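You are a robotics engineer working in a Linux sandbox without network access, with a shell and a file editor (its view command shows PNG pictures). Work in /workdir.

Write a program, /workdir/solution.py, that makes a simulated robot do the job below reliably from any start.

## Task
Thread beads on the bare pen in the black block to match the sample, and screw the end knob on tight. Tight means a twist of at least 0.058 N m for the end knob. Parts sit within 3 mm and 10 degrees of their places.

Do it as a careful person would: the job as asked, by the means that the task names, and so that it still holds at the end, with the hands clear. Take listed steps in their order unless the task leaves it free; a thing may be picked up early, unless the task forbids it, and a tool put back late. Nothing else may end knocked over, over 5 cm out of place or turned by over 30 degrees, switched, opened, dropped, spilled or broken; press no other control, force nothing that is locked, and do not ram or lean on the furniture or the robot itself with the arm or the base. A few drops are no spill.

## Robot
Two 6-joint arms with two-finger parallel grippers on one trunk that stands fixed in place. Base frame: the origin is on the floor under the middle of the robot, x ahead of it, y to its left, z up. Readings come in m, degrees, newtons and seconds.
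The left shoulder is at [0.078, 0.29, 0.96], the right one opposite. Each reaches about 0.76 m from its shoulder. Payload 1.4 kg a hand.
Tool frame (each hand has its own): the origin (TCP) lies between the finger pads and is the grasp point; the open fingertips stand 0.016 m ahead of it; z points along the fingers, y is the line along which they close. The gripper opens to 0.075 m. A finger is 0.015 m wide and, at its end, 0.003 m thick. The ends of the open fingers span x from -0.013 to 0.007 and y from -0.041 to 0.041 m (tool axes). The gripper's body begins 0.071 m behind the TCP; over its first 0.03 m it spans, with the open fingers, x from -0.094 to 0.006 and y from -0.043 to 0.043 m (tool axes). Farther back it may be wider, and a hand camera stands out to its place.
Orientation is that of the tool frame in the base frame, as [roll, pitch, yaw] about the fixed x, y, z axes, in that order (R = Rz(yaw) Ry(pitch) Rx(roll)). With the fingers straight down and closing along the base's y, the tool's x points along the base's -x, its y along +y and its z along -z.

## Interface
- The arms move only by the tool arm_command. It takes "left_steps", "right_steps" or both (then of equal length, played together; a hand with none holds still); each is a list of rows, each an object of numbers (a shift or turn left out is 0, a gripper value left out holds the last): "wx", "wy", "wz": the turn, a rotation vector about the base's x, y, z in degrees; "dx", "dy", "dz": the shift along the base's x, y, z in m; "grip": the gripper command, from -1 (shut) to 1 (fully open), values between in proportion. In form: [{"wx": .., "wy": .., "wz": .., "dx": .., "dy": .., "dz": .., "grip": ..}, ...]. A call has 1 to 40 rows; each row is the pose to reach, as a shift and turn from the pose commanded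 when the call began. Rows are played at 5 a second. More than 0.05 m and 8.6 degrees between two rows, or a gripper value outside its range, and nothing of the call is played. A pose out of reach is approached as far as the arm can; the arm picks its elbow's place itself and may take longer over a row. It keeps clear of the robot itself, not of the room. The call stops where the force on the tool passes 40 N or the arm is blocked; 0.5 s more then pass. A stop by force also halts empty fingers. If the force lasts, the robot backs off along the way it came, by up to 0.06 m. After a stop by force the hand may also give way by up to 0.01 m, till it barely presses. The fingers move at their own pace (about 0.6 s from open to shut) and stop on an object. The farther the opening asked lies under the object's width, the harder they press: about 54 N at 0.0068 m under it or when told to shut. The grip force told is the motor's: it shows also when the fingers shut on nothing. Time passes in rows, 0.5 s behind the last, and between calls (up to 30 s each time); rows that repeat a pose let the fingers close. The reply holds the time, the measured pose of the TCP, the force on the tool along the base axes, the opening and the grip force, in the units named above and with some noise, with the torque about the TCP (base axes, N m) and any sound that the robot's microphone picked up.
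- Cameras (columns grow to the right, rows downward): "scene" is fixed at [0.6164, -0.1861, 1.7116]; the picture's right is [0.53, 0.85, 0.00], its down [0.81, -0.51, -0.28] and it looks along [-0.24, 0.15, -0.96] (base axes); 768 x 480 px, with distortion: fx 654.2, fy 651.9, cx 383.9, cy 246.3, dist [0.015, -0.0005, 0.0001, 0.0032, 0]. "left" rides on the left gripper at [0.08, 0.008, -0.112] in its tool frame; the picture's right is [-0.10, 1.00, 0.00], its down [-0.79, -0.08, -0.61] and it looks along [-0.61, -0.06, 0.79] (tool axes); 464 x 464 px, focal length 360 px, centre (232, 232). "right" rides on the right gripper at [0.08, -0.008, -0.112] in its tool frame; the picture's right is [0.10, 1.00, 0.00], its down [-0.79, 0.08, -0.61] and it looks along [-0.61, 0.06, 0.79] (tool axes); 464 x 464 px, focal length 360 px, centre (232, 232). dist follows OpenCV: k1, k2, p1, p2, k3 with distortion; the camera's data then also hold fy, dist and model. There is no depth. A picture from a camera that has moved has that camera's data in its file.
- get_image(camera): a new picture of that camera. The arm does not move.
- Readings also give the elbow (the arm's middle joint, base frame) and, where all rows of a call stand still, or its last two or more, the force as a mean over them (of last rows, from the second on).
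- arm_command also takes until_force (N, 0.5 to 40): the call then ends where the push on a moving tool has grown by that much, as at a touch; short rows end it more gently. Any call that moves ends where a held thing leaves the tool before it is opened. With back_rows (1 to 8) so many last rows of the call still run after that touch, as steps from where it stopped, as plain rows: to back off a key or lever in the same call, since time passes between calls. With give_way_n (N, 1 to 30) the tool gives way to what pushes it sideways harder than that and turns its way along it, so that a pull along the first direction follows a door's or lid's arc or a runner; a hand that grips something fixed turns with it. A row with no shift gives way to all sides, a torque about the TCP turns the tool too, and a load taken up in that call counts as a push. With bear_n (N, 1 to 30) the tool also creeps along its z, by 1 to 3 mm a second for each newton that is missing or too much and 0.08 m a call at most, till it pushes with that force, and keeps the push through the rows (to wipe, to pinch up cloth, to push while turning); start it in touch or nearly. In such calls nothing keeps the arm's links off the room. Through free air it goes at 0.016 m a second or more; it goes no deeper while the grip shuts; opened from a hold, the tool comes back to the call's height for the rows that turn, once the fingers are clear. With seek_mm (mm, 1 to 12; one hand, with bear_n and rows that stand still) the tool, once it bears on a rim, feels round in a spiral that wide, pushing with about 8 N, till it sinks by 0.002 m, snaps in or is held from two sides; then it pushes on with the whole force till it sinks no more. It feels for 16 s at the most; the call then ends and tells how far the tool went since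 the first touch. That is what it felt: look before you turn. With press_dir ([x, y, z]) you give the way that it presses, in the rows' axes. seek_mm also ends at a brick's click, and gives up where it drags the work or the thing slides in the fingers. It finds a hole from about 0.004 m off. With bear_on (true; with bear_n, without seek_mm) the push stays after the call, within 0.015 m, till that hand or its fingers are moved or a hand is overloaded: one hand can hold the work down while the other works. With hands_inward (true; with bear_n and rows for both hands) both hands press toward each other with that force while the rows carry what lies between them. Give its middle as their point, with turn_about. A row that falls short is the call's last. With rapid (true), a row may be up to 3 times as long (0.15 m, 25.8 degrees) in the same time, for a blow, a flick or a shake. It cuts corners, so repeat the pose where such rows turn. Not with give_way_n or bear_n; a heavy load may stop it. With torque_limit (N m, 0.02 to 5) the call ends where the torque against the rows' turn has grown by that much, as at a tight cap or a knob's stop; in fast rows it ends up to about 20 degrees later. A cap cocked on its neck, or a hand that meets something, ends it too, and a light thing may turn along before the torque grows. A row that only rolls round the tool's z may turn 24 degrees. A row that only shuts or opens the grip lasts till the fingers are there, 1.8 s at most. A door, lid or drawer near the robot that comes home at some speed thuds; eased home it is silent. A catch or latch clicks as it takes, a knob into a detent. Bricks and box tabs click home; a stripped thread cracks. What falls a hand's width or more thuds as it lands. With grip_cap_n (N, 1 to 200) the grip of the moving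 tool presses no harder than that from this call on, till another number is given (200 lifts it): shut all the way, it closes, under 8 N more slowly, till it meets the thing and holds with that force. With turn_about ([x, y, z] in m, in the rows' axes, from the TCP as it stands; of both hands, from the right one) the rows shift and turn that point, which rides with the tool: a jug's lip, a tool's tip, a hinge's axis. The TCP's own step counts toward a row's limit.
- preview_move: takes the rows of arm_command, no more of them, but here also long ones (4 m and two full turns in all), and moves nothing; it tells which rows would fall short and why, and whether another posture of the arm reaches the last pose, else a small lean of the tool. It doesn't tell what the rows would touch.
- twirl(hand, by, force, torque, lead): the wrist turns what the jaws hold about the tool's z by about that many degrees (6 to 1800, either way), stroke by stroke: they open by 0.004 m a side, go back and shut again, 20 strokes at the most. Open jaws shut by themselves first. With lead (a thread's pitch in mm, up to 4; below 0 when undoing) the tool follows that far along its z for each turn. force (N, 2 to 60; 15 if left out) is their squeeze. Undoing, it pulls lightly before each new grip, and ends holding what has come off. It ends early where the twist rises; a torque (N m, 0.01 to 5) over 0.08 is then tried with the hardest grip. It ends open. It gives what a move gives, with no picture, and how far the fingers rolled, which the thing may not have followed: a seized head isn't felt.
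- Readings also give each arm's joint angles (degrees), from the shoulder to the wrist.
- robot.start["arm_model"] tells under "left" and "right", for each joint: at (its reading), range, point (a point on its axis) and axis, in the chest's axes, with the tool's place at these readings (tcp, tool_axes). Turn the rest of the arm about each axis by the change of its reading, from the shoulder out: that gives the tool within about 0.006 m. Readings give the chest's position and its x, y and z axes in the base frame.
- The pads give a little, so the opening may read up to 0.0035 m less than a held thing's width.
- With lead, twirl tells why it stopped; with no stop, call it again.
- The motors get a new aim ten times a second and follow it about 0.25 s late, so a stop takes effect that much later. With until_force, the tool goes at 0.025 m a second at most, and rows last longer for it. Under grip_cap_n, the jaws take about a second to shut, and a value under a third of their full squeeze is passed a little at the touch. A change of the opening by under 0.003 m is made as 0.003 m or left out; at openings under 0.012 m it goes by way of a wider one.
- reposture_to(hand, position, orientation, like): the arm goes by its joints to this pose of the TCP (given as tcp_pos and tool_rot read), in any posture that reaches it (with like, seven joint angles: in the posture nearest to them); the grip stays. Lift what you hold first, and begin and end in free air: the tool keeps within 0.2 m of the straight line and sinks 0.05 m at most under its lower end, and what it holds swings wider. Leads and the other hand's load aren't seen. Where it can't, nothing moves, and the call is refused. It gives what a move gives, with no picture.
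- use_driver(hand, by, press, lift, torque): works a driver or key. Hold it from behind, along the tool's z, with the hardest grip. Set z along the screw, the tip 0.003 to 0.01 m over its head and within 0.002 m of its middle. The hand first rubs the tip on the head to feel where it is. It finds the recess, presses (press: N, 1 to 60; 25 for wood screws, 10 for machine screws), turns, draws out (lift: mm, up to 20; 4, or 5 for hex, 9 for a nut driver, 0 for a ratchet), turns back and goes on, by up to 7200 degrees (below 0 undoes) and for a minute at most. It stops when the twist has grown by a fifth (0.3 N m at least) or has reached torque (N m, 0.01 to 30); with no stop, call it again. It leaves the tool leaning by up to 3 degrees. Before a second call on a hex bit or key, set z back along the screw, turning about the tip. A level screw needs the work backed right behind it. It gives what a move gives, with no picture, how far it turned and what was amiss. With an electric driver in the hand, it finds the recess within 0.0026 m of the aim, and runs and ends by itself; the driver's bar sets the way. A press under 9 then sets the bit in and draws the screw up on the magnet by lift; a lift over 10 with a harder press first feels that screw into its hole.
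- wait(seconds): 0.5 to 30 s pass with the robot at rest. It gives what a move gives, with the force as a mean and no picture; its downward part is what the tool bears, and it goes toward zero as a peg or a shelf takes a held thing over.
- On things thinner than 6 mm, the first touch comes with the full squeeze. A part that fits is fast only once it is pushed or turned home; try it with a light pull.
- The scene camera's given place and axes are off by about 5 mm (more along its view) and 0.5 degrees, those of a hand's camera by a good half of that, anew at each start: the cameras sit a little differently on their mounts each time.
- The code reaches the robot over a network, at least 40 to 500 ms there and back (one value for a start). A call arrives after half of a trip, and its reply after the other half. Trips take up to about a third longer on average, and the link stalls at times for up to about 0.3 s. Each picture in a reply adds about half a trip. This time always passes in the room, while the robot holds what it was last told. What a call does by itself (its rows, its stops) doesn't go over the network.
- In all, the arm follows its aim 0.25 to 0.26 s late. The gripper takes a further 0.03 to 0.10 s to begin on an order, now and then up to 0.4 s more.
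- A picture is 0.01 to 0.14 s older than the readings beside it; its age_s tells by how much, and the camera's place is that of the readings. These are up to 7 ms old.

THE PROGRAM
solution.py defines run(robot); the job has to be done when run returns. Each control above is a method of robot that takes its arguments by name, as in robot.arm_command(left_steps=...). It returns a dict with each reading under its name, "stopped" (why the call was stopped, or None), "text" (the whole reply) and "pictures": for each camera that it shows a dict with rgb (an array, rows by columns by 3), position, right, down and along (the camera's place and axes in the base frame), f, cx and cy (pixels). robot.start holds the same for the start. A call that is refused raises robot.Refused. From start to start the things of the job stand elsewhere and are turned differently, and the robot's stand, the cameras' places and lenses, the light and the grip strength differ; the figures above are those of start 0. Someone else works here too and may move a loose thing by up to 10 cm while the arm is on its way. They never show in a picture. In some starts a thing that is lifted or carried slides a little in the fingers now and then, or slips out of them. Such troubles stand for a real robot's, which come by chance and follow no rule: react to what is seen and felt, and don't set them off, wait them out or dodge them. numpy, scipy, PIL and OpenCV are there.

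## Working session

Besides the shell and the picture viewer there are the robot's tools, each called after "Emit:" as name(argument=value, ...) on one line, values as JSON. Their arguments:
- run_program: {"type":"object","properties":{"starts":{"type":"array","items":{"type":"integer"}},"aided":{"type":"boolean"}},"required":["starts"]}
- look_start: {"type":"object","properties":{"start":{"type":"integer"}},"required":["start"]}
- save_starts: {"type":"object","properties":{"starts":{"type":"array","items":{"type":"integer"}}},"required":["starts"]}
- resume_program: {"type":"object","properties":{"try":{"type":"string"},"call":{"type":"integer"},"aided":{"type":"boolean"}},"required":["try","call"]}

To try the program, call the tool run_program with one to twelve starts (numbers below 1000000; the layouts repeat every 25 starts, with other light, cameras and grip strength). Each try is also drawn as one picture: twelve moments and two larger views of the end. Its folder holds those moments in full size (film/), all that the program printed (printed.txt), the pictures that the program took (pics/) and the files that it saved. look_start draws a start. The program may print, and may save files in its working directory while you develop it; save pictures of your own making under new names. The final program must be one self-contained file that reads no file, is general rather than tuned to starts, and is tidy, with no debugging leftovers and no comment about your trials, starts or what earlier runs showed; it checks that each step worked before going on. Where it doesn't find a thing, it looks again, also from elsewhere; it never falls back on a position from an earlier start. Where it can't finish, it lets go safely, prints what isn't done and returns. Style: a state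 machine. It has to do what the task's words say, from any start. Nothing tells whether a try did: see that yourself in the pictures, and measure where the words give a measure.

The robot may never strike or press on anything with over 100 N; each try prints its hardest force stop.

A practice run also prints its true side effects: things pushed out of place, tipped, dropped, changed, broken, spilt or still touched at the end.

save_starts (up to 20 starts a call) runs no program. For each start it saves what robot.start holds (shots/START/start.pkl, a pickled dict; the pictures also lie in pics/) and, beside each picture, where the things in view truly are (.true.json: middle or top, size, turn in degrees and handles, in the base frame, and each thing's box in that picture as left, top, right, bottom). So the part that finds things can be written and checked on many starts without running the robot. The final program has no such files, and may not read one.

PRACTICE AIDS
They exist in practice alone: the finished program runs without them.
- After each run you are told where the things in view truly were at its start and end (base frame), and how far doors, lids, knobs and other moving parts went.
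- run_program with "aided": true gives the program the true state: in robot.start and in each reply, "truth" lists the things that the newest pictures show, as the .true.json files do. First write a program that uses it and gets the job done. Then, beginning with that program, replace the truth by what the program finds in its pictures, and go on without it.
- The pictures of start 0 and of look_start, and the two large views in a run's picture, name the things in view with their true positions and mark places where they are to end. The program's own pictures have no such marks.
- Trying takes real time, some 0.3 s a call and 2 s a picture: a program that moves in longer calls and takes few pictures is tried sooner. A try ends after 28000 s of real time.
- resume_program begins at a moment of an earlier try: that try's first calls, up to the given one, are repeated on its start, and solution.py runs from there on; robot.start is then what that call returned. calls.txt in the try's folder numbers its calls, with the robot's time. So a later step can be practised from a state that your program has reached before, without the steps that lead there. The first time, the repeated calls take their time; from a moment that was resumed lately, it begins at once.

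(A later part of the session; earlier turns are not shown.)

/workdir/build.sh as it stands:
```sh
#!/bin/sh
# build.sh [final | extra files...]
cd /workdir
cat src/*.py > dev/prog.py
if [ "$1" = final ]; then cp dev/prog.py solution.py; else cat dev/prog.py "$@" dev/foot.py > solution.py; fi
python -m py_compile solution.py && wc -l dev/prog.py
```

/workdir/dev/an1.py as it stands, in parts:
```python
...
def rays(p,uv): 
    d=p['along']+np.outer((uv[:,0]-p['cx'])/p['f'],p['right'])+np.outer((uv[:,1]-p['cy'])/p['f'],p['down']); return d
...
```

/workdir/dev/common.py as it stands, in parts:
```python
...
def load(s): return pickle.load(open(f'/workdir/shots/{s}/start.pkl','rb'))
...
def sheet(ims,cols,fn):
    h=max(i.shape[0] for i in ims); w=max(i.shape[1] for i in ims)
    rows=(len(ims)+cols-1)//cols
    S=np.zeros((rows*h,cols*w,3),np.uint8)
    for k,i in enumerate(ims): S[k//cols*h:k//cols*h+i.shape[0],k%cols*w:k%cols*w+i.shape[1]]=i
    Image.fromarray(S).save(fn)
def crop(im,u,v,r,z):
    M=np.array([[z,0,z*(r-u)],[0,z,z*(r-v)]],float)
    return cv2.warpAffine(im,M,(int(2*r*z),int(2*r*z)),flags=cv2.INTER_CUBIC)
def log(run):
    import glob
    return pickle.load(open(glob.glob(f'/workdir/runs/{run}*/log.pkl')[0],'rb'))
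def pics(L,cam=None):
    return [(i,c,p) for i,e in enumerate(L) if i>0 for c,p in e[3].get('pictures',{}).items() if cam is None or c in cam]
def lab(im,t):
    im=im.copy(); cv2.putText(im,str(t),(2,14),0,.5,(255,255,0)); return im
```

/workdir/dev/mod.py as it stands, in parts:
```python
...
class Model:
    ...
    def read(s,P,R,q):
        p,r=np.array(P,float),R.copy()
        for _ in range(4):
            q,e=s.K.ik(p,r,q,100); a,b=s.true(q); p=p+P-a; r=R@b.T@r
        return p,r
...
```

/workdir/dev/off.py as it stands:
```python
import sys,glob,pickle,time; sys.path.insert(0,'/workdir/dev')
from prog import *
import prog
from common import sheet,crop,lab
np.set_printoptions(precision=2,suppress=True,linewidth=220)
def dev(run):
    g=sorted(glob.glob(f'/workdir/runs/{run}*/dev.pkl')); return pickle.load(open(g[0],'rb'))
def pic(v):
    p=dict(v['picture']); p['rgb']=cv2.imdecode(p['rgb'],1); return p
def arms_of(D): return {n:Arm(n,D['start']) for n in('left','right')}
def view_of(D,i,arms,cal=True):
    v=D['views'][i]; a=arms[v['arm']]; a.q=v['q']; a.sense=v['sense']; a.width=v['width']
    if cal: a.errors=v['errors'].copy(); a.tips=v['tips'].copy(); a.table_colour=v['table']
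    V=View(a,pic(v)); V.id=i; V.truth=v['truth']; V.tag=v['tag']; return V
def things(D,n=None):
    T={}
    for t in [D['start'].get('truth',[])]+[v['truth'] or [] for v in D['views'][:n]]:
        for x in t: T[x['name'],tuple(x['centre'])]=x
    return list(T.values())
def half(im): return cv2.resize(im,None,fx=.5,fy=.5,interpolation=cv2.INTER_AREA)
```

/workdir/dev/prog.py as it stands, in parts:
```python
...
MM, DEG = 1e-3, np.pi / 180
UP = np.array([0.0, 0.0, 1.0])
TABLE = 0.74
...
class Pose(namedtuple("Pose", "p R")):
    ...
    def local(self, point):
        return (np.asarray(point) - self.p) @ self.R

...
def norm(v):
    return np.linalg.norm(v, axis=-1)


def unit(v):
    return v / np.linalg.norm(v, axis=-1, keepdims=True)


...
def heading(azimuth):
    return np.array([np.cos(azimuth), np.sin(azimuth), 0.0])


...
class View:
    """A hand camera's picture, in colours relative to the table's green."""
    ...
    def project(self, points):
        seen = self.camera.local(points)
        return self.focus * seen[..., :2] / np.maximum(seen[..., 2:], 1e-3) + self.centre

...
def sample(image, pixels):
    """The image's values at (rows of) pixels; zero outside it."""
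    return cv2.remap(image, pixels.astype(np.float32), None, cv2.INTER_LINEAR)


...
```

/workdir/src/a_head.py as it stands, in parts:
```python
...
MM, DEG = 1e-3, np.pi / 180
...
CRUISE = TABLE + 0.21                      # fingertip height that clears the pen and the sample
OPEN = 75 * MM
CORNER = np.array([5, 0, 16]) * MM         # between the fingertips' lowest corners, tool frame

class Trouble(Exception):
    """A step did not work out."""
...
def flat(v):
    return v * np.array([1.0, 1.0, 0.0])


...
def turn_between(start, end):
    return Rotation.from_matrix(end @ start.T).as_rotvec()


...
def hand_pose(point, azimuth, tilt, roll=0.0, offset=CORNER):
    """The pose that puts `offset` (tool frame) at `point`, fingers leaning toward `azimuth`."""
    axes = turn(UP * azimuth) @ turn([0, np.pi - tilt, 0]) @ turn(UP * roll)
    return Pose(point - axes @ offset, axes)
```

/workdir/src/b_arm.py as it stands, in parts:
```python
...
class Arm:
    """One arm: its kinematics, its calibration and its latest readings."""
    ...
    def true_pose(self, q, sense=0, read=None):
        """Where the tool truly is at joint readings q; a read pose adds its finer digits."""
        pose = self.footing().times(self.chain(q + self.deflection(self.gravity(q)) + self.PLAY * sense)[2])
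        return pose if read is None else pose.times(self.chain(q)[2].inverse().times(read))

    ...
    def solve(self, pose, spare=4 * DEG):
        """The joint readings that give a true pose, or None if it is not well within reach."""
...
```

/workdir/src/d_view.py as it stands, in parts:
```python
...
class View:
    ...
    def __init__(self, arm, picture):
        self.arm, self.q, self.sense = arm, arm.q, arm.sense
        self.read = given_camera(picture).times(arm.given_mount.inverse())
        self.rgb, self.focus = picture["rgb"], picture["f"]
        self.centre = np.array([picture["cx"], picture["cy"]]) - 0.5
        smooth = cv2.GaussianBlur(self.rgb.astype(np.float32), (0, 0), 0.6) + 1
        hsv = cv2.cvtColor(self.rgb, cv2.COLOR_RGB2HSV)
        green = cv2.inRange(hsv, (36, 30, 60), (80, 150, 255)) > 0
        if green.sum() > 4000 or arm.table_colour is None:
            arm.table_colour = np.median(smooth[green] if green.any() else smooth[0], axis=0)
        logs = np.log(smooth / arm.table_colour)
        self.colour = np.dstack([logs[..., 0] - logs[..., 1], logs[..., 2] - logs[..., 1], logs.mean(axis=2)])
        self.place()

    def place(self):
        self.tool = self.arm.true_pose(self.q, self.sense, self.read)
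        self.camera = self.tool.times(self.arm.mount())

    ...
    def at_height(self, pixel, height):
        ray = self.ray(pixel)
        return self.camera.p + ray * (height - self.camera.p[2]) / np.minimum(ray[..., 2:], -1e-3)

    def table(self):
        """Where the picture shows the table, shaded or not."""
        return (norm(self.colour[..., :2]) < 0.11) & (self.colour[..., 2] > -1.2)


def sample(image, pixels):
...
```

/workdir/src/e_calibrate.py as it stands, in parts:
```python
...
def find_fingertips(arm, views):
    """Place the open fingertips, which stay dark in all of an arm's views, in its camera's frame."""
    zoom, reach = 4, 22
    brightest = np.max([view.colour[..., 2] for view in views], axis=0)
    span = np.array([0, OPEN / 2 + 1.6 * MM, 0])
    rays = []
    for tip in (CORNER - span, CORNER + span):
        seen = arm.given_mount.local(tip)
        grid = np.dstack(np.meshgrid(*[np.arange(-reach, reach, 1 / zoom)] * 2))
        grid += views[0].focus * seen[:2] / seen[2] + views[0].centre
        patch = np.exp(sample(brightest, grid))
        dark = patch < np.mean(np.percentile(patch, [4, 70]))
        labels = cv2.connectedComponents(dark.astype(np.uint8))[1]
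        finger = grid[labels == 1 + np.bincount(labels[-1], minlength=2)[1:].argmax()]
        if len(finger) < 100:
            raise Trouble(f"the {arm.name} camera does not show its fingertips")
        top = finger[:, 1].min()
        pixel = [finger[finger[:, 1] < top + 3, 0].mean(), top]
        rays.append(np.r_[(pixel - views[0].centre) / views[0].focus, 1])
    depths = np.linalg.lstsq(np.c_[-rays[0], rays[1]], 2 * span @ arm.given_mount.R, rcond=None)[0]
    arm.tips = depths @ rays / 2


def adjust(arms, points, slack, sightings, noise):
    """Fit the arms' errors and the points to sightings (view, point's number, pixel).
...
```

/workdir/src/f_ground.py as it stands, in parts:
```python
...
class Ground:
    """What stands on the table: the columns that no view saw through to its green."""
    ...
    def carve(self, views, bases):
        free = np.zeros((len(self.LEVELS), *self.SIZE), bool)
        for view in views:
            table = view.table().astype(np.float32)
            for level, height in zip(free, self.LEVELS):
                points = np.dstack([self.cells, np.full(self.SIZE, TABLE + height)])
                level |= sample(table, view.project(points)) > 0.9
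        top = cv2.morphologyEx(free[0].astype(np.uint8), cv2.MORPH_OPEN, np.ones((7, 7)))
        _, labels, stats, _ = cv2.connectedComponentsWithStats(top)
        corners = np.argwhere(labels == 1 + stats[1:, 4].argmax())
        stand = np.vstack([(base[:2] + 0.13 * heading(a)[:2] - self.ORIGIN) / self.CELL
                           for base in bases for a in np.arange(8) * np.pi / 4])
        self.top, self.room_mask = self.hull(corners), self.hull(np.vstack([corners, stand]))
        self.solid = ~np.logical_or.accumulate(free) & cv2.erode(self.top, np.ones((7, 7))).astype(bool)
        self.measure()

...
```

View /workdir/dev/a.png

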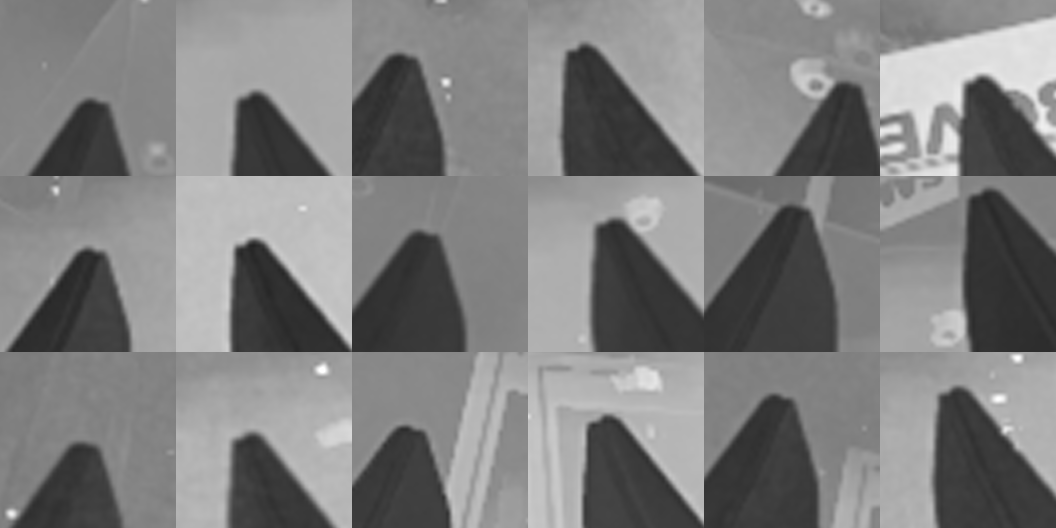

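```bash
cd /workdir; sed -i 's/zoom, reach = 4, 22/zoom, reach = 4, 30/' src/e_calibrate.py; ./build.sh dev/x_survey.py; cat >> dev/off.py <<'E'
STARTS=(100,101,103,108,110,112,117,119,120)
def calibrated(s):
    C=pickle.load(open('/workdir/dev/cal21.pkl','rb'))[s]; D=dev('021_start%d'%s); A=arms_of(D)
    for n,a in A.items(): a.errors,a.tips=C[n]
    return D,A,[view_of(D,i,A,0) for i in range(len(D['views']))]
E
cat > dev/v3.py <<'E'
from off import *
ST={}; ims={}
for s in STARTS:
    D,A,V=calibrated(s)
    for t in things(D):
        n=t['name'].split()[0]; X=np.array(t['centre']); r=t['size'][0]/2
        if t['name']=='bare pen': X[2]=0.802; r=0.006
        elif t['name']=='pin board': r=0.012
        elif n=='sample': X[2]=0.785; r=0.03
        elif t['name']=='pen block': X[2]=0.76; r=0.02
        elif 'bead' not in t['name'] and n!='end' or n=='wooden': continue
        for v in V:
            u=v.project(X); z=v.camera.local(X)[2]; R=360*r/z
            if not(20<u[0]<444 and 20<u[1]<165 and z<0.6): continue
            g=np.dstack(np.meshgrid(*[np.linspace(-.7,.7,9)]*2)); c=sample(v.colour,u+g*R)[norm(g)<.72]
            ST.setdefault(n,{}).setdefault(s,[]).append(c)
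            if n in('gold','white','end','yellow'): ims.setdefault(n,[]).append(crop(v.rgb,*u,16,3))
for n,d in ST.items():
    c=np.vstack(sum(d.values(),[])); m=np.array([np.median(np.vstack(x),0) for x in d.values()])
    print('%-7s'%n,'pct a',np.percentile(c[:,0],[10,50,90]),'b',np.percentile(c[:,1],[10,50,90]),'l',np.percentile(c[:,2],[10,50,90]),'start range',m.min(0),m.max(0))
rng=np.random.default_rng(0); out=[]
for n,k in(('gold',32),('end',32),('white',16),('yellow',16)): out+=[ims[n][i] for i in rng.permutation(len(ims[n]))[:k]]
sheet(out,16,'dev/a.png')
E
python dev/v3.py
```

```text
510 dev/prog.py
gold    pct a [0.26 0.38 0.46] b [-1.04 -0.69 -0.38] l [-0.97 -0.39  0.06] start range [ 0.34 -0.72 -0.45] [ 0.4  -0.62 -0.3 ]
purple  pct a [0.46 0.56 0.63] b [0.74 0.89 0.97] l [-0.88 -0.42 -0.15] start range [ 0.51  0.82 -0.54] [ 0.58  0.91 -0.33]
white   pct a [0.17 0.19 0.21] b [0.05 0.1  0.12] l [-0.07  0.31  0.5 ] start range [0.18 0.09 0.17] [0.21 0.11 0.45]
pink    pct a [0.76 0.82 0.87] b [0.41 0.47 0.51] l [-0.5  -0.    0.22] start range [ 0.8   0.45 -0.24] [0.84 0.49 0.11]
teal    pct a [-1.03 -0.86 -0.63] b [0.09 0.13 0.15] l [-0.91 -0.47 -0.2 ] start range [-0.89  0.12 -0.57] [-0.83  0.14 -0.39]
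end     pct a [0.1  0.17 0.21] b [0.05 0.1  0.16] l [-0.37  0.    0.35] start range [ 0.15  0.09 -0.06] [0.18 0.11 0.06]
sample  pct a [0.42 0.46 1.12] b [-0.33 -0.27  0.56] l [-0.59 -0.18  0.08] start range [ 0.44 -0.3  -0.29] [ 0.47 -0.26 -0.  ]
pin     pct a [0.41 0.44 0.47] b [-0.34 -0.3  -0.26] l [-0.27 -0.08  0.12] start range [ 0.43 -0.31 -0.14] [ 0.45 -0.29  0.02]
bare    pct a [1.21 1.3  1.41] b [0.77 0.86 0.93] l [-1.09 -0.7  -0.41] start range [ 1.29  0.84 -0.91] [ 1.33  0.88 -0.51]
blue    pct a [-0.35 -0.24 -0.04] b [0.66 0.78 0.85] l [-0.76 -0.45 -0.25] start range [-0.26  0.76 -0.51] [-0.17  0.79 -0.39]
pen     pct a [0.14 0.21 0.25] b [0.07 0.13 0.16] l [-1.51 -1.18 -0.97] start range [ 0.21  0.11 -1.3 ] [ 0.22  0.14 -1.11]
yellow  pct a [0.35 0.39 0.43] b [-1.65 -1.33 -0.85] l [-0.8  -0.27  0.11] start range [ 0.38 -1.42 -0.42] [ 0.4  -1.28 -0.19]
```

View /workdir/dev/a.png

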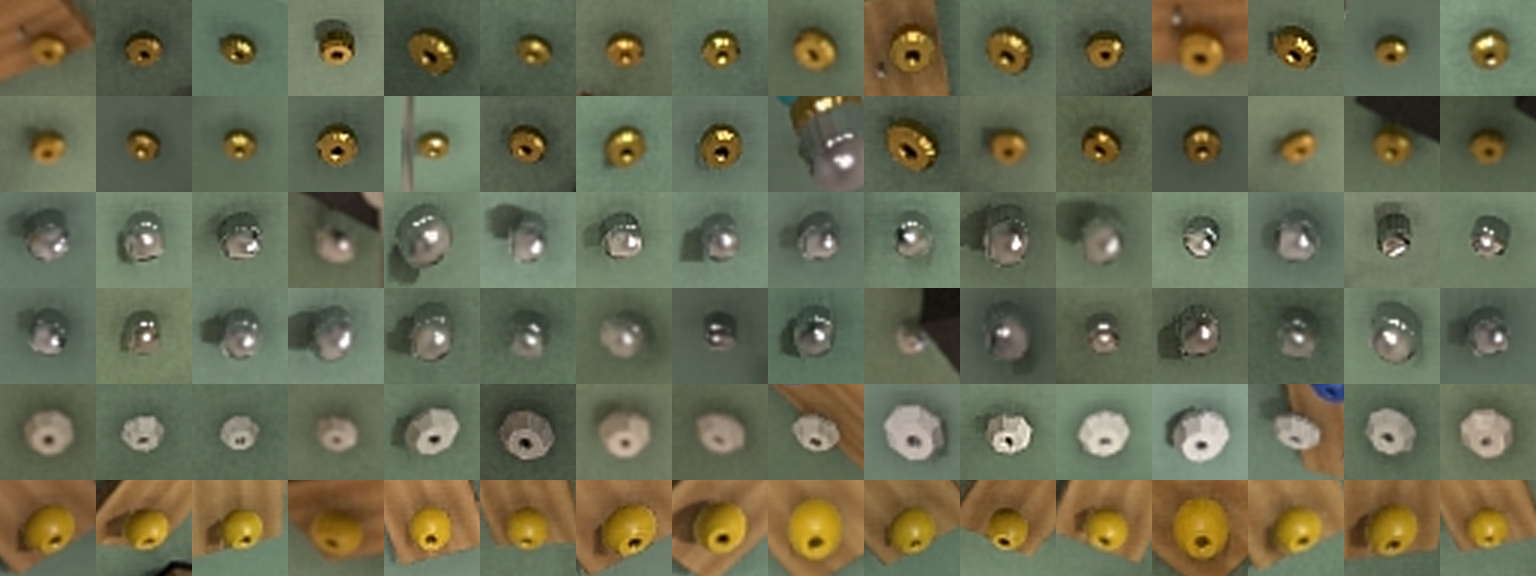

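```bash
cd /workdir; cat >> src/d_view.py <<'E'
class Kind:
    """A kind of part: its profile (radius, height about its middle, in mm) and its colour."""

    def __init__(self, name, profile, colour, spread, darkest=-1.6):
        self.name, self.colour, self.spread, self.darkest = name, np.array(colour), np.array(spread), darkest
        self.radius, self.half = np.max(profile, axis=0) * MM
        self.points = np.vstack([radius * heading(a) + height * UP for radius, height in profile
                                 for a in np.arange(24) * np.pi / 12]) * MM

    def likeness(self, colour):
        near = np.clip(2.5 - 2 * norm((colour[..., :2] - self.colour[:2]) / self.spread), 0, 1)
        return near * np.clip(0.5 + 3 * (colour[..., 2] - self.darkest), 0, 1)


def ball(radius, half):
    return [(np.sqrt(radius ** 2 - z ** 2), z) for z in np.linspace(-half, half, 9)]


ROUND, FACETED = ball(8.4, 7), [(5.7, -5), (8.5, -1.3), (8.5, 1.3), (5.7, 5)]
BEADS = [Kind("gold", [(5, -4), (7, -2.7), (7, 2.7), (5, 4)], (0.36, -0.85, -0.35), (0.24, 0.43)),
         Kind("purple", ROUND, (0.53, 0.85, -0.4), (0.3, 0.42)),
         Kind("white", FACETED, (0.19, 0.10, 0.35), (0.10, 0.11), -0.45),
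         Kind("pink", ball(10.8, 8.5), (0.80, 0.45, 0), (0.3, 0.2)),
         Kind("teal", ROUND, (-0.85, 0.13, -0.45), (0.5, 0.22)),
         Kind("blue", FACETED, (-0.22, 0.76, -0.45), (0.3, 0.38)),
         Kind("yellow", ROUND, (0.38, -1.35, -0.25), (0.25, 0.7))]
KNOB = Kind("knob", [(7, -7.5), (7, 1), (6.4, 1.1), (5.9, 3.5), (4.5, 5.6), (2.4, 7), (0, 7.5)],
            (0.18, 0.10, 0), (0.11, 0.12), -0.65)
BARREL = Kind("barrel", [(6.5, -14), (6.5, 14)], (1.3, 0.85, -0.7), (0.42, 0.33), -2.2)
WOOD = Kind("wood", [(0, 0)], (0.44, -0.3, 0), (0.14, 0.12))
PARTS = BEADS + [KNOB]


def silhouette(view, points, count=64):
    """Evenly spaced pixels on the outline of a convex thing, and their outward normals."""
    hull = cv2.convexHull(view.project(points).astype(np.float32))[:, 0]
    hull = np.vstack([hull, hull[0]])
    along = np.r_[0, np.cumsum(norm(np.diff(hull, axis=0)))]
    marks = np.linspace(0, along[-1], count, endpoint=False)
    rim = np.c_[np.interp(marks, along, hull[:, 0]), np.interp(marks, along, hull[:, 1])]
    tangents = unit(np.roll(rim, -1, axis=0) - np.roll(rim, 1, axis=0))
    return rim, tangents[:, ::-1] * [1, -1]


def trace(view, kind, centre, reach, axes=np.eye(3)):
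    """Fit a part's outline within `reach` pixels of where `centre` shows.

    Returns the pixel of its middle and the share of the outline that was seen.
    """
    rim, normals = silhouette(view, centre + kind.points @ axes.T)
    step = 0.2
    offsets = np.arange(-1.5 * reach, 1.5 * reach + 2 * step, step)
    strips = rim[:, None] + normals[:, None] * offsets[:, None]

    def beside(image, pixels):
        return sample(image, strips + normals[:, None] * pixels)

    outer, inner = beside(view.smooth, 0.7), beside(view.smooth, -0.7)
    edge = norm(outer - inner) / (norm(view.smooth_table) * 0.15)
    score = edge / (1 + edge) * kind.likeness(beside(view.colour, -1.8))
    score *= 1 - 0.6 * kind.likeness(beside(view.colour, 1.8))
    shift = np.zeros(2)
    for span in (reach, 0.15 * reach):
        shifts = shift + span * np.dstack(np.meshgrid(*[np.linspace(-1, 1, 21)] * 2)).reshape(-1, 2)
        places = np.dstack(np.broadcast_arrays((shifts @ normals.T - offsets[0]) / step, np.arange(len(rim))))
        values = sample(score, places)
        best = values.sum(axis=1).argmax()
        shift = shifts[best]
    return view.project(centre) + shift, np.mean(values[best] > 0.15)


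Sighting = namedtuple("Sighting", "view kind pixel share colour")


def spot(view, kind, height=None):
    """The parts of one kind that a view shows standing with their middles at a height."""
    height = height or TABLE + kind.half
    mask = cv2.morphologyEx((kind.likeness(view.colour) > 0.5).astype(np.uint8), cv2.MORPH_OPEN, np.ones((3, 3)))
    _, labels, stats, middles = cv2.connectedComponentsWithStats(mask)
    found = []
    for label in np.flatnonzero(stats[1:, 4] >= 12) + 1:
        centre = view.at_height(middles[label], height)
        if not 0.06 < norm(centre - view.camera.p) < 0.9:
            continue
        rim = silhouette(view, centre + kind.points)[0]
        area, size = cv2.contourArea(rim.astype(np.float32)), np.ptp(rim, axis=0)
        if not 0.25 < stats[label, 4] / area < 1.6 or np.any(stats[label, 2:4] > 1.35 * size + 2):
            continue
        pixel, share = trace(view, kind, centre, 2 + 0.2 * size.max())
        colour = np.median(view.colour[labels == label], axis=0)
        around = sample(view.colour, ((rim - view.project(centre)) * 1.6 + pixel)[None])[0]
        colour[2] -= np.percentile(around[:, 2], 65)
        if share > 0.4:
            found.append(Sighting(view, kind, pixel, share, colour))
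    return found


def best_kind(colour):
    return min(PARTS + [BARREL], key=lambda kind: norm((colour - kind.colour) * [1, 1, 0.5]))


E
python - <<'E'
s=open('src/d_view.py').read()
s=s.replace("        smooth = cv2","        self.smooth = smooth = cv2").replace("        logs = np.log(","        self.smooth_table = arm.table_colour\n        logs = np.log(")
open('src/d_view.py','w').write(s)
E
./build.sh dev/x_survey.py
cat > dev/v4.py <<'E'
from off import *
R={};t0=time.time(); bad=[]
for s in STARTS:
    D,A,V=calibrated(s); T=things(D)
    for k in PARTS+[BARREL]:
        X=np.array([t['centre'] for t in T if t['name'].startswith({'knob':('end',),'barrel':('bare pen','sample')}.get(k.name,k.name))])
        if k is BARREL: X[:,2]=0.802
        r=R.setdefault(k.name,dict(e=[],fp=0,vis=0,c=[],sh=[],wrong=0))
        for v in V:
            U=v.project(X); r['vis']+=((U[:,0]>15)&(U[:,0]<449)&(U[:,1]>15)&(U[:,1]<165)&(v.camera.local(X)[:,2]<0.7)).sum()
            for g in spot(v,k,0.802 if k is BARREL else None):
                e=g.pixel-U; i=norm(e).argmin(); ok=best_kind(g.colour) is k
                if norm(e[i])<5:
                    r['e'].append(e[i]); r['c'].append(g.colour); r['sh'].append(g.share); r['wrong']+=not ok
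                elif ok: r['fp']+=1; bad.append(lab(crop(v.rgb,*g.pixel,24,2),k.name))
for n,r in R.items():
    e=np.array(r['e']); print('%-7s'%n,len(e),'/',r['vis'],'fp',r['fp'],'wrong',r['wrong'],'bias',np.median(e,0),'mad',1.48*np.median(abs(e-np.median(e,0)),0),'>1.5: %d'%(norm(e)>1.5).sum(),'share',np.percentile(r['sh'],[5,50]),np.percentile(r['c'],[5,50,95],axis=0).T[1:].ravel())
print(time.time()-t0); sheet(bad[::max(1,len(bad)//48)][:48],16,'dev/a.png')
E
python dev/v4.py
```

```text
612 dev/prog.py
gold    173 / 145 fp 379 wrong 0 bias [-0.07  0.04] mad [0.51 0.37] >1.5: 13 share [0.67 0.97] [-0.74 -0.67 -0.61 -0.55 -0.27 -0.05]
purple  142 / 89 fp 94 wrong 0 bias [-0.01  0.09] mad [0.44 0.39] >1.5: 4 share [0.99 1.  ] [ 0.73  0.84  0.89 -0.62 -0.32 -0.23]
white   147 / 83 fp 158 wrong 3 bias [0.03 0.41] mad [0.48 0.41] >1.5: 8 share [0.74 1.  ] [0.07 0.1  0.11 0.22 0.4  0.52]
pink    140 / 80 fp 63 wrong 0 bias [0.04 0.38] mad [0.43 0.37] >1.5: 4 share [0.73 1.  ] [ 0.39  0.45  0.48 -0.28  0.06  0.18]
teal    141 / 89 fp 45 wrong 0 bias [ 0.04 -0.04] mad [0.37 0.32] >1.5: 2 share [1. 1.] [ 0.08  0.12  0.13 -0.63 -0.34 -0.19]
blue    169 / 82 fp 0 wrong 0 bias [ 0.01 -0.03] mad [0.34 0.28] >1.5: 2 share [0.97 1.  ] [ 0.68  0.75  0.79 -0.38 -0.27 -0.18]
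yellow  168 / 66 fp 0 wrong 39 bias [0.12 0.  ] mad [0.4  0.48] >1.5: 3 share [0.99 1.  ] [-1.27 -1.15 -1.03 -0.56 -0.27 -0.13]
knob    111 / 78 fp 229 wrong 21 bias [-0.46 -0.12] mad [1.3  1.54] >1.5: 53 share [0.45 0.53] [ 0.07  0.09  0.1  -0.08  0.1   0.26]
barrel  109 / 82 fp 55 wrong 1 bias [-0.03  0.74] mad [0.54 0.55] >1.5: 24 share [0.41 0.62] [ 0.69  0.84  0.89 -0.65  0.02  0.5 ]
26.623851776123047
```

View /workdir/dev/a.png

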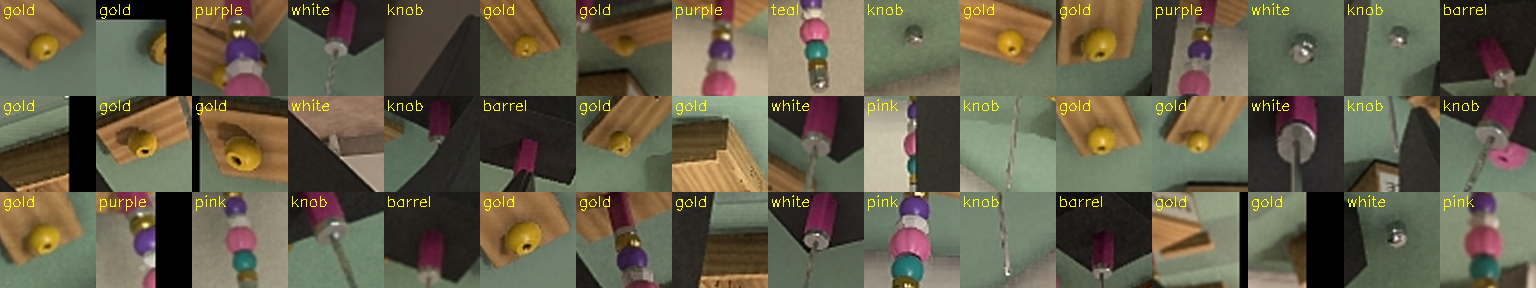

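```bash
cd /workdir; cat > dev/v5.py <<'E'
from off import *
from common import log,pics
ims=[]
def chro(c): return np.uint8(np.clip(128+np.dstack([c[...,0]*500,c[...,2]*120,c[...,1]*500]),0,255))
for s in (100,108,112,119):
    D,A,V=calibrated(s); X=np.array([t['centre'] for t in things(D) if t['name']=='end knob'][0])
    W=sorted([v for v in V if (abs(v.project(X)-[232,90])<[200,70]).all()],key=lambda v:norm(v.camera.p-X))
    v=W[0]; u=v.project(X); a=crop(v.rgb,*u,16,6); b=crop(chro(v.colour),*u,16,6)
    for p in silhouette(v,X+KNOB.points,32)[0]: cv2.circle(b,tuple(np.int32((p-u+16)*6)),1,(255,255,0),-1)
    ims+=[a,b]
L=log('019'); A={n:Arm(n,log('007_start13')[0][3]) for n in('left','right')}
for i,u in((4,(369,176)),(8,(242,193))):
    v=View(A['right'],L[i][3]['pictures']['right']); ims+=[crop(v.rgb,*u,32,3),crop(chro(v.colour),*u,32,3)]
for run in('012','013'):
  L=log(run); P=pics(L); print(run,[(i,c,L[i][0]) for i,c,p in P])
sheet(ims,6,'dev/a.png')
sheet([lab(half(p['rgb']),'%d %s'%(i,c)) for run in('012','013') for i,c,p in pics(log(run)) if c!='scene'][-18:],6,'dev/b.png')
E
python dev/v5.py
```

```text
012 [(7, 'right', ''), (9, 'right', ''), (11, 'right', ''), (19, 'right', ''), (20, 'left', ''), (22, 'right', ''), (23, 'left', ''), (25, 'right', ''), (26, 'left', ''), (28, 'right', ''), (29, 'left', '')]
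013 [(3, 'right', ''), (4, 'left', ''), (7, 'right', ''), (8, 'left', ''), (11, 'right', ''), (12, 'left', ''), (15, 'right', ''), (16, 'left', ''), (19, 'right', ''), (20, 'left', ''), (23, 'right', ''), (24, 'left', ''), (27, 'right', ''), (28, 'left', ''), (31, 'right', ''), (32, 'left', ''), (35, 'right', ''), (36, 'left', ''), (39, 'right', ''), (40, 'left', ''), (43, 'right', ''), (44, 'left', ''), (47, 'right', ''), (48, 'left', ''), (51, 'right', ''), (52, 'left', ''), (55, 'right', ''), (56, 'left', ''), (59, 'right', ''), (60, 'left', ''), (63, 'right', ''), (64, 'left', ''), (67, 'right', ''), (68, 'left', '')]
```

View /workdir/dev/a.png

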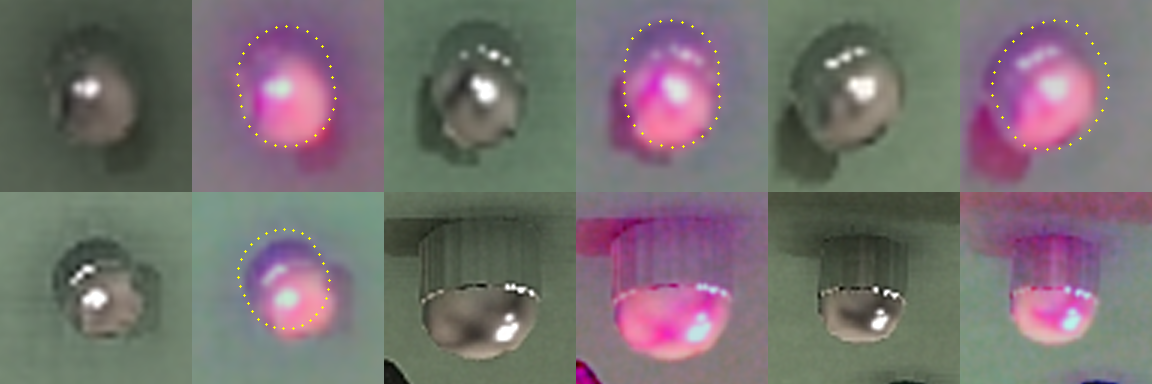

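```bash
cd /workdir; python - <<'E'
s=open('src/d_view.py').read()
a=s.index("        colour = np.median(view.colour[labels"); b=s.index("        if share > 0.4")
s=s[:a]+"""        rings = sample(view.colour, pixel + np.multiply.outer([0.35, 0.5, 0.65, 1.6], rim - view.project(centre)))
        colour = np.median(rings[:3], axis=(0, 1)) - [0, 0, np.percentile(rings[3, :, 2], 65)]
"""+s[b:]
open('src/d_view.py','w').write(s)
E
./build.sh dev/x_survey.py
cat > dev/v6.py <<'E'
from off import *
DD=[calibrated(s) for s in STARTS]
for col,sp,dk in [((0.18,0.10,0),(0.11,0.12),-0.65),((0.13,0.10,0),(0.17,0.07),-0.8),((0.13,0.11,0),(0.18,0.085),-0.8),((0.12,0.10,0),(0.2,0.09),-0.8),((0.14,0.12,0),(0.2,0.09),-0.9)]:
    KNOB.colour,KNOB.spread,KNOB.darkest=np.array(col),np.array(sp),dk; E=[];C=[];vis=fp=0;W=[]
    for D,A,V in DD:
        X=np.array([t['centre'] for t in things(D) if t['name']=='end knob'][0]); e0=len(E)
        for v in V:
            for g in spot(v,KNOB):
                e=g.pixel-v.project(X)
                if norm(e)<6: E.append(np.r_[e,g.share]); C.append(g.colour)
                else: fp+=1
        W.append('%d:%.2f'%(len(E)-e0,np.median(np.array(C)[e0:,2])))
    E=np.array(E); print(col,sp,len(E),fp,'bias',np.median(E,0),'mad',1.48*np.median(abs(E-np.median(E,0)),0),(norm(E[:,:2])>2).sum(),np.median(C,0),W)
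for k in BEADS[0],BEADS[2],BEADS[6]:
  W=[]
  for D,A,V in DD:
    X=np.array([t['centre'] for t in things(D) if t['name'].startswith(k.name)][0]); C=[g.colour for v in V for g in spot(v,k) if norm(g.pixel-v.project(X))<5]; W.append(np.median(C,0)[1:])
  print(k.name,*W)
E
python dev/v6.py
```

```text
611 dev/prog.py
(0.18, 0.1, 0) (0.11, 0.12) 127 463 bias [-0.46  0.22  0.53] mad [1.38 2.14 0.05] 58 [ 0.12  0.06 -0.01] ['15:0.01', '18:0.04', '17:0.00', '9:-0.07', '16:0.06', '14:-0.11', '14:0.02', '11:-0.30', '13:-0.02']
(0.13, 0.1, 0) (0.17, 0.07) 122 604 bias [-0.1   1.04  0.53] mad [1.22 3.08 0.06] 60 [0.13 0.07 0.  ] ['15:0.00', '15:0.04', '17:0.07', '9:-0.04', '16:0.06', '15:-0.08', '13:0.03', '9:-0.11', '13:-0.02']
(0.13, 0.11, 0) (0.18, 0.085) 127 551 bias [-0.28  1.63  0.55] mad [1.46 3.3  0.07] 66 [ 0.13  0.07 -0.  ] ['15:0.01', '17:0.04', '18:0.05', '10:-0.04', '16:0.06', '15:-0.09', '13:0.07', '10:-0.09', '13:-0.02']
(0.12, 0.1, 0) (0.2, 0.09) 127 524 bias [-0.01  0.93  0.59] mad [1.19 2.06 0.12] 58 [0.14 0.08 0.02] ['15:0.05', '19:0.05', '19:0.10', '10:-0.01', '16:0.12', '16:-0.02', '13:0.08', '7:-0.04', '12:-0.02']
(0.14, 0.12, 0) (0.2, 0.09) 130 568 bias [-0.12  1.25  0.53] mad [1.54 3.07 0.06] 70 [ 0.13  0.07 -0.01] ['15:-0.00', '20:0.01', '18:0.02', '10:-0.03', '16:0.06', '15:-0.06', '13:0.01', '9:-0.10', '14:-0.04']
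gold [-0.69 -0.24] [-0.74 -0.33] [-0.6  -0.27] [-0.73 -0.35] [-0.71 -0.41] [-0.75 -0.28] [-0.68 -0.18] [-0.71 -0.3 ] [-0.7  -0.11]
white [0.1  0.38] [0.1  0.44] [0.11 0.44] [0.11 0.52] [0.09 0.5 ] [0.1  0.48] [0.1  0.45] [0.09 0.37] [0.09 0.44]
yellow [-1.25 -0.23] [-1.32 -0.24] [-1.32 -0.14] [-1.33 -0.29] [-1.26 -0.33] [-1.27 -0.26] [-1.26 -0.37] [-1.34 -0.23] [-1.33 -0.35]
```

```bash
cd /workdir; python - <<'E'
s=open('src/d_view.py').read()
a=s.index("    score = edge / (1"); b=s.index("    shift = np.zeros(2)")
s=s[:a]+"""    inside, outside = [np.mean([kind.likeness(beside(view.colour, side * depth)) for depth in (0.7, 1.5, 2.5)], axis=0)
                       for side in (-1, 1)]
    score = kind.crisp * inside * edge / (1 + edge) + (1 - kind.crisp) * (inside - outside)
"""+s[b:]
s=s.replace("darkest=-1.6):\n","darkest=-1.6, crisp=0.8):\n        self.crisp = crisp\n")
open('src/d_view.py','w').write(s)
E
./build.sh dev/x_survey.py
cat > dev/v6.py <<'E'
from off import *
DD=[calibrated(s) for s in STARTS]
def ev(k,name,z=None):
    E=[];fp=0
    for D,A,V in DD:
        X=np.array([t['centre'] for t in things(D) if t['name'].startswith(name)][0])
        if z: X[2]=z
        for v in V:
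            u=v.project(X)
            if (abs(u-[232,90])<[200,75]).all() and norm(X-v.camera.p)<0.65:
                p,sh=trace(v,k,X,5); E.append(np.r_[p-u,sh])
    E=np.array(E); return '%d bias %s mad %s >1.5:%d'%(len(E),np.median(E,0),1.48*np.median(abs(E-np.median(E,0)),0)[:2],(norm(E[:,:2])>1.5).sum())
for col,sp in [((0.13,0.10,0),(0.17,0.07)),((0.12,0.10,0),(0.2,0.09)),((0.12,0.11,0),(0.2,0.08)),((0.14,0.12,0),(0.2,0.11))]:
  for cr in(0,0.3,0.6):
    KNOB.colour,KNOB.spread,KNOB.darkest,KNOB.crisp=np.array(col),np.array(sp),-0.9,cr; print(col,sp,cr,ev(KNOB,'end'))
for k in BEADS[:5]+[BARREL]:
  for cr in(0.4,0.7,0.9):
    k.crisp=cr; print(k.name,cr,ev(k,k.name) if k is not BARREL else ev(k,'bare',0.802))
E
python dev/v6.py
```

```text
613 dev/prog.py
(0.13, 0.1, 0) (0.17, 0.07) 0 73 bias [0.   0.72 0.64] mad [0.96 1.48] >1.5:32
(0.13, 0.1, 0) (0.17, 0.07) 0.3 73 bias [0.   0.65 0.62] mad [0.96 1.48] >1.5:32
(0.13, 0.1, 0) (0.17, 0.07) 0.6 73 bias [0.   0.5  0.59] mad [1.07 1.7 ] >1.5:31
(0.12, 0.1, 0) (0.2, 0.09) 0 73 bias [0.2  2.35 0.92] mad [0.96 0.74] >1.5:68
(0.12, 0.1, 0) (0.2, 0.09) 0.3 73 bias [0.28 2.43 0.88] mad [0.85 0.96] >1.5:62
(0.12, 0.1, 0) (0.2, 0.09) 0.6 73 bias [0.22 1.72 0.77] mad [1.15 1.59] >1.5:45
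(0.12, 0.11, 0) (0.2, 0.08) 0 73 bias [0.15 1.73 0.69] mad [1.15 1.92] >1.5:43
(0.12, 0.11, 0) (0.2, 0.08) 0.3 73 bias [0.15 0.8  0.64] mad [1.15 2.04] >1.5:36
(0.12, 0.11, 0) (0.2, 0.08) 0.6 73 bias [0.07 0.57 0.59] mad [1.18 1.81] >1.5:32
(0.14, 0.12, 0) (0.2, 0.11) 0 73 bias [0.15 2.35 0.88] mad [0.81 0.85] >1.5:61
(0.14, 0.12, 0) (0.2, 0.11) 0.3 73 bias [0.15 2.5  0.81] mad [0.93 1.59] >1.5:56
(0.14, 0.12, 0) (0.2, 0.11) 0.6 73 bias [0.15 2.57 0.69] mad [1.48 2.22] >1.5:47
gold 0.4 72 bias [0.07 0.2  0.97] mad [0.63 1.  ] >1.5:15
gold 0.7 72 bias [0.   0.15 0.95] mad [0.52 0.74] >1.5:11
gold 0.9 72 bias [0.04 0.3  0.93] mad [0.57 0.78] >1.5:13
purple 0.4 83 bias [-0.07  0.08  1.  ] mad [0.52 0.44] >1.5:3
purple 0.7 83 bias [-0.07  0.08  1.  ] mad [0.52 0.52] >1.5:4
purple 0.9 83 bias [-0.07  0.08  1.  ] mad [0.52 0.44] >1.5:4
white 0.4 80 bias [0.15 0.35 1.  ] mad [0.52 0.33] >1.5:3
white 0.7 80 bias [0.11 0.35 1.  ] mad [0.5  0.41] >1.5:3
white 0.9 80 bias [0.07 0.35 1.  ] mad [0.43 0.41] >1.5:3
pink 0.4 75 bias [-0.07  0.07  1.  ] mad [0.44 0.48] >1.5:3
pink 0.7 75 bias [-0.15  0.07  1.  ] mad [0.44 0.41] >1.5:3
pink 0.9 75 bias [-0.17  0.07  1.  ] mad [0.48 0.41] >1.5:4
teal 0.4 85 bias [0.07 0.15 1.  ] mad [0.33 0.22] >1.5:2
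teal 0.7 85 bias [0.07 0.08 1.  ] mad [0.33 0.22] >1.5:2
teal 0.9 85 bias [0.07 0.08 1.  ] mad [0.33 0.22] >1.5:2
barrel 0.4 59 bias [0.07 0.72 0.62] mad [0.41 0.41] >1.5:3
barrel 0.7 59 bias [0.   0.78 0.61] mad [0.44 0.41] >1.5:3
barrel 0.9 59 bias [0.   0.78 0.61] mad [0.44 0.41] >1.5:4
```

```bash
cd /workdir; python - <<'E'
s=open('src/d_view.py').read()
s=s.replace("darkest=-1.6, crisp=0.8):\n        self.crisp = crisp\n","darkest=-1.6, floors=(0, BOARD)):\n")
s=s.replace("kind.crisp * inside * edge / (1 + edge) + (1 - kind.crisp) * (inside - outside)","0.6 * inside * edge / (1 + edge) + 0.4 * (inside - outside)")
s=s.replace("(0.18, 0.10, 0), (0.11, 0.12), -0.65)","(0.13, 0.10, 0), (0.17, 0.07), -0.9)")
s=s.replace("(0.42, 0.33), -2.2)","(0.42, 0.33), -2.2, [BLOCK[2]])")
s=s.replace("""        self.points =""","""        self.levels = TABLE + np.array(floors) + self.half      # where its middle can be at rest
        self.points =""")
s=s.replace("""def spot(view, kind, height=None):
    \"\"\"The parts of one kind that a view shows standing with their middles at a height.\"\"\"
    height = height or TABLE + kind.half
""","""def spot(view, kind):
    \"\"\"Whatever in a view looks like a standing part of one kind.\"\"\"
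""").replace("view.at_height(middles[label], height)","view.at_height(middles[label], kind.levels[0])")
s+='''class Thing:
    """A part that was found: its kind and the place of its middle."""

    def __init__(self, kind, place, sightings=()):
        self.kind, self.place, self.sightings = kind, place, sightings


def gather(sightings, gate, least=3):
    """The things on which at least so many sightings of one kind agree within `gate` pixels."""
    if len(sightings) < least:
        return []
    kind, things = sightings[0].kind, []
    places = np.array([s.view.at_height(s.pixel, level) for level in kind.levels for s in sightings])
    votes = np.maximum(1 - np.transpose([norm(s.view.project(places) - s.pixel) / gate for s in sightings]) ** 2, 0)
    while True:
        best = votes.sum(axis=1).argmax()
        members = np.flatnonzero(votes[best])
        if len(members) < least:
            return things
        votes[:, members] = 0
        agreed = [sightings[i] for i in members]
        if best_kind(np.median([s.colour for s in agreed], axis=0)) is kind:
            things.append(Thing(kind, meet(agreed, places[best, 2]), agreed))


def meet(sightings, height):
    """The point at a height that lies nearest to the sightings' rays."""
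    normal, pull = np.diag([0, 0, 1e6]), 1e6 * height * UP
    for s in sightings:
        ray, eye = s.view.ray(s.pixel), s.view.camera.p
        across = (np.eye(3) - np.outer(ray, ray)) / norm(s.view.at_height(s.pixel, height) - eye) ** 2
        normal, pull = normal + across, pull + across @ eye
    return np.linalg.solve(normal, pull)


def seen_empty(views, place):
    """In how many views there is only table at a place."""
    return sum(sample(view.table, view.project(place)[None, None]).item() > 0.9 for view in views)


'''
s=s.replace('''
    def table(self):
        """Where the picture shows the table, shaded or not."""
        return (norm(self.colour[..., :2]) < 0.11) & (self.colour[..., 2] > -1.2)
''','')
s=s.replace("        self.place()\n","        self.table = np.float32((norm(self.colour[..., :2]) < 0.11) & (self.colour[..., 2] > -1.2))\n        self.place()\n",1)
open('src/d_view.py','w').write(s)
s=open('src/f_ground.py').read()
s=s.replace("            table = view.table().astype(np.float32)\n","").replace("sample(table,","sample(view.table,")
open('src/f_ground.py','w').write(s)
s=open('src/a_head.py').read()
s=s.replace("OPEN = 75 * MM\n","BOARD = 10 * MM                            # a pin board's thickness\nBLOCK = np.array([70, 70, 48]) * MM\nOPEN = 75 * MM\n")
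open('src/a_head.py','w').write(s)
s=open('src/e_calibrate.py').read()
s+='''def calibrate(arms, views, sightings):
    """Fit the arms to the sightings of beads, matching them ever more strictly."""
    for gate, noise, slack in ((45, 8, 5), (15, 2, 5), (6, 0.7, 3), (3, 0.5, 0.3)):
        things = []
        for kind in BEADS:
            found = gather(sightings[kind], gate)
            if gate < 10:
                things += [t for t in found if 2 * seen_empty(views, t.place) < len(t.sightings)]
            elif kind.name not in ("gold", "white"):
                things += found[:1]
        if len(things) < 3:
            raise Trouble("too few beads in view to calibrate the arms")
        seen = [(s.view, number, s.pixel) for number, thing in enumerate(things) for s in thing.sightings]
        places = np.array([thing.place for thing in things])
        adjust(arms, places, np.tile([0.1, 0.1, slack * MM], (len(things), 1)), seen, noise)
        for view in views:
            view.place()


'''
open('src/e_calibrate.py','w').write(s)
E
./build.sh dev/x_survey.py
cat > dev/v7.py <<'E'
from off import *
ims=[]
for s in STARTS:
    D=dev('021_start%d'%s); A=arms_of(D); V=[view_of(D,i,A,0) for i in range(len(D['views']))]; t0=time.time()
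    for a in A.values(): find_fingertips(a,[v for v in V if v.arm is a])
    for v in V: v.place()
    S={k:[g for v in V for g in spot(v,k)] for k in PARTS+[BARREL]}
    first=gather([g for g in S[BARREL] if g.view.id in(0,1,3,4,5,7)],45,2)
    calibrate(list(A.values()),V,S); T=things(D); F=[]
    out=''
    for k in S:
        X=np.array([t['centre'] for t in T if t['name'].startswith({'knob':('end',),'barrel':('bare pen','sample')}.get(k.name,k.name))]); n=0
        for t in gather(S[k],5 if k is KNOB else 3):
            i=norm(flat(X-t.place)).argmin(); e=seen_empty(V,t.place)
            if norm(flat(X[i]-t.place))<0.03:
                n+=1; out+=' %s%d/%d'%(k.name[:2],len(t.sightings),e)
                if k is not BARREL: F.append((t.place,X[i]))
            else: out+=' FALSE-%s%d/%d'%(k.name[:2],len(t.sightings),e)
        if n<len(X): out+=' MISS-'+k.name
    P,Q=np.array(F).transpose(1,0,2); R=Rotation.align_vectors(flat(Q-Q.mean(0)),flat(P-P.mean(0)))[0]; E=R.apply(P-P.mean(0))-(Q-Q.mean(0))
    C=pickle.load(open('dev/cal21.pkl','rb'))[s]; tl=[]
    for n,a in A.items():
        q=a.solve(hand_pose(np.array([.45,-0.05*a.inward,.742]),.5*a.inward,.6)); p1=a.true_pose(q); a.errors,e=C[n][0],a.errors; p2=a.true_pose(q); a.errors=e
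        tl.append(np.r_[turn_between(p1.R,p2.R)[:2]/DEG,(p1.p-p2.p)[2]*1e3])
    print(s,'%.1fs'%(time.time()-t0),out,'\n    off',(P-Q).mean(0)*1e3,'res',abs(E).max(0)*1e3,*tl,'first',[(len(t.sightings),np.round(t.place[:2],2).tolist()) for t in first])
    G=Ground(); G.carve(V,[a.base for a in A.values()]); m=np.dstack([G.solid.sum(0)*20+G.solid[0]*110,G.top*80,G.room_mask*80]).astype(np.uint8)
    ims.append(np.ascontiguousarray(m[::-1,::-1][30:270,40:420]))
sheet(ims,3,'dev/a.png')
E
python dev/v7.py
```

```text
669 dev/prog.py
100 3.4s  go14/0 FALSE-go15/0 go6/0 pu14/0 wh13/0 pi12/0 te17/0 bl20/0 ye18/0 kn15/0 ba12/0 MISS-barrel 
    off [ 5.31  0.69 -0.  ] res [1.13 0.72 0.5 ] [ 0.07 -0.34 -0.06] [ 0.25 -0.24  0.47] first []
101 3.9s  go13/0 FALSE-go12/0 go6/0 FALSE-go3/0 FALSE-go5/0 pu14/0 wh17/0 pi15/0 te18/1 bl21/0 ye20/0 kn15/0 FALSE-kn3/0 FALSE-kn3/0 ba12/0 MISS-barrel 
    off [ 3.38 -2.94  0.  ] res [4.12 0.57 0.5 ] [ 0.19  0.14 -0.52] [ 0.53  0.52 -0.41] first []
103 4.0s  go9/0 FALSE-go8/0 MISS-gold pu20/0 wh18/0 pi22/0 te17/0 bl17/0 ye20/0 kn17/0 FALSE-kn3/0 FALSE-kn3/0 ba19/0 MISS-barrel 
    off [-12.19   2.98   0.  ] res [1.36 0.77 0.5 ] [-0.13  0.04 -0.81] [-0.12  0.06 -0.5 ] first [(5, [0.54, 0.11])]
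108 3.7s  go9/0 go9/0 FALSE-go4/0 FALSE-go4/0 pu19/0 wh11/0 pi14/0 te10/0 bl16/0 ye16/0 kn7/0 kn3/1 FALSE-kn3/8 ba13/0 MISS-barrel 
    off [ 1.15 -1.25 -0.05] res [1.14 1.52 9.95] [-0.61 -1.78 -1.56] [-0.42 -1.56 -3.04] first [(2, [0.42, -0.27])]
110 3.6s  FALSE-go16/0 go5/0 go3/4 pu14/0 wh20/0 pi18/0 te14/0 bl12/0 bl9/0 ye19/0 kn14/0 FALSE-kn3/1 ba13/0 MISS-barrel 
    off [-5.25 -9.79 -2.  ] res [5.7  1.69 8.  ] [-0.09 -1.94 -0.65] [ 0.95 -1.05 -2.75] first [(2, [0.56, 0.01])]
112 3.4s  go9/0 go5/0 FALSE-go3/0 pu14/0 wh16/0 pi13/0 te14/0 te5/0 bl15/0 ye19/0 kn16/0 ba14/0 ba5/0 ba4/0 
    off [-12.33   1.98   5.  ] res [2.31 3.24 5.  ] [-0.9  -1.13 10.07] [-0.97 -1.58  6.62] first []
117 3.9s  go16/0 FALSE-go12/0 go7/0 FALSE-go4/0 pu16/0 wh18/0 pi11/0 te19/0 bl19/0 ye17/0 kn12/0 ba15/0 MISS-barrel 
    off [-3.03 -2.15  0.  ] res [1.23 0.86 0.5 ] [ 0.08 -0.   -0.33] [-0.01  0.09  0.37] first [(4, [0.56, 0.08])]
119 4.3s  go10/0 go9/0 FALSE-go10/0 FALSE-go5/0 FALSE-go6/0 FALSE-go4/0 FALSE-go3/0 FALSE-go5/0 FALSE-go3/0 FALSE-go3/0 FALSE-go3/0 pu18/0 wh16/0 pi22/0 te19/0 bl20/0 ye19/0 kn10/0 ba14/0 MISS-barrel 
    off [ 9.25 -0.26  1.11] res [2.17 1.62 8.39] [0.14 0.34 1.76] [0.04 0.32 0.22] first [(4, [0.39, 0.06])]
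120 3.9s  go14/0 FALSE-go12/0 go8/0 go4/0 go3/0 FALSE-go3/3 pu12/0 wh16/0 pi14/0 te11/0 bl17/0 ye19/0 kn11/3 ba12/0 ba3/0 
    off [-1.76  2.7  -2.73] res [3.98 2.18 7.27] [-0.14 -2.43 -6.78] [ 0.26 -2.35 -6.54] first [(4, [0.45, 0.06])]
```

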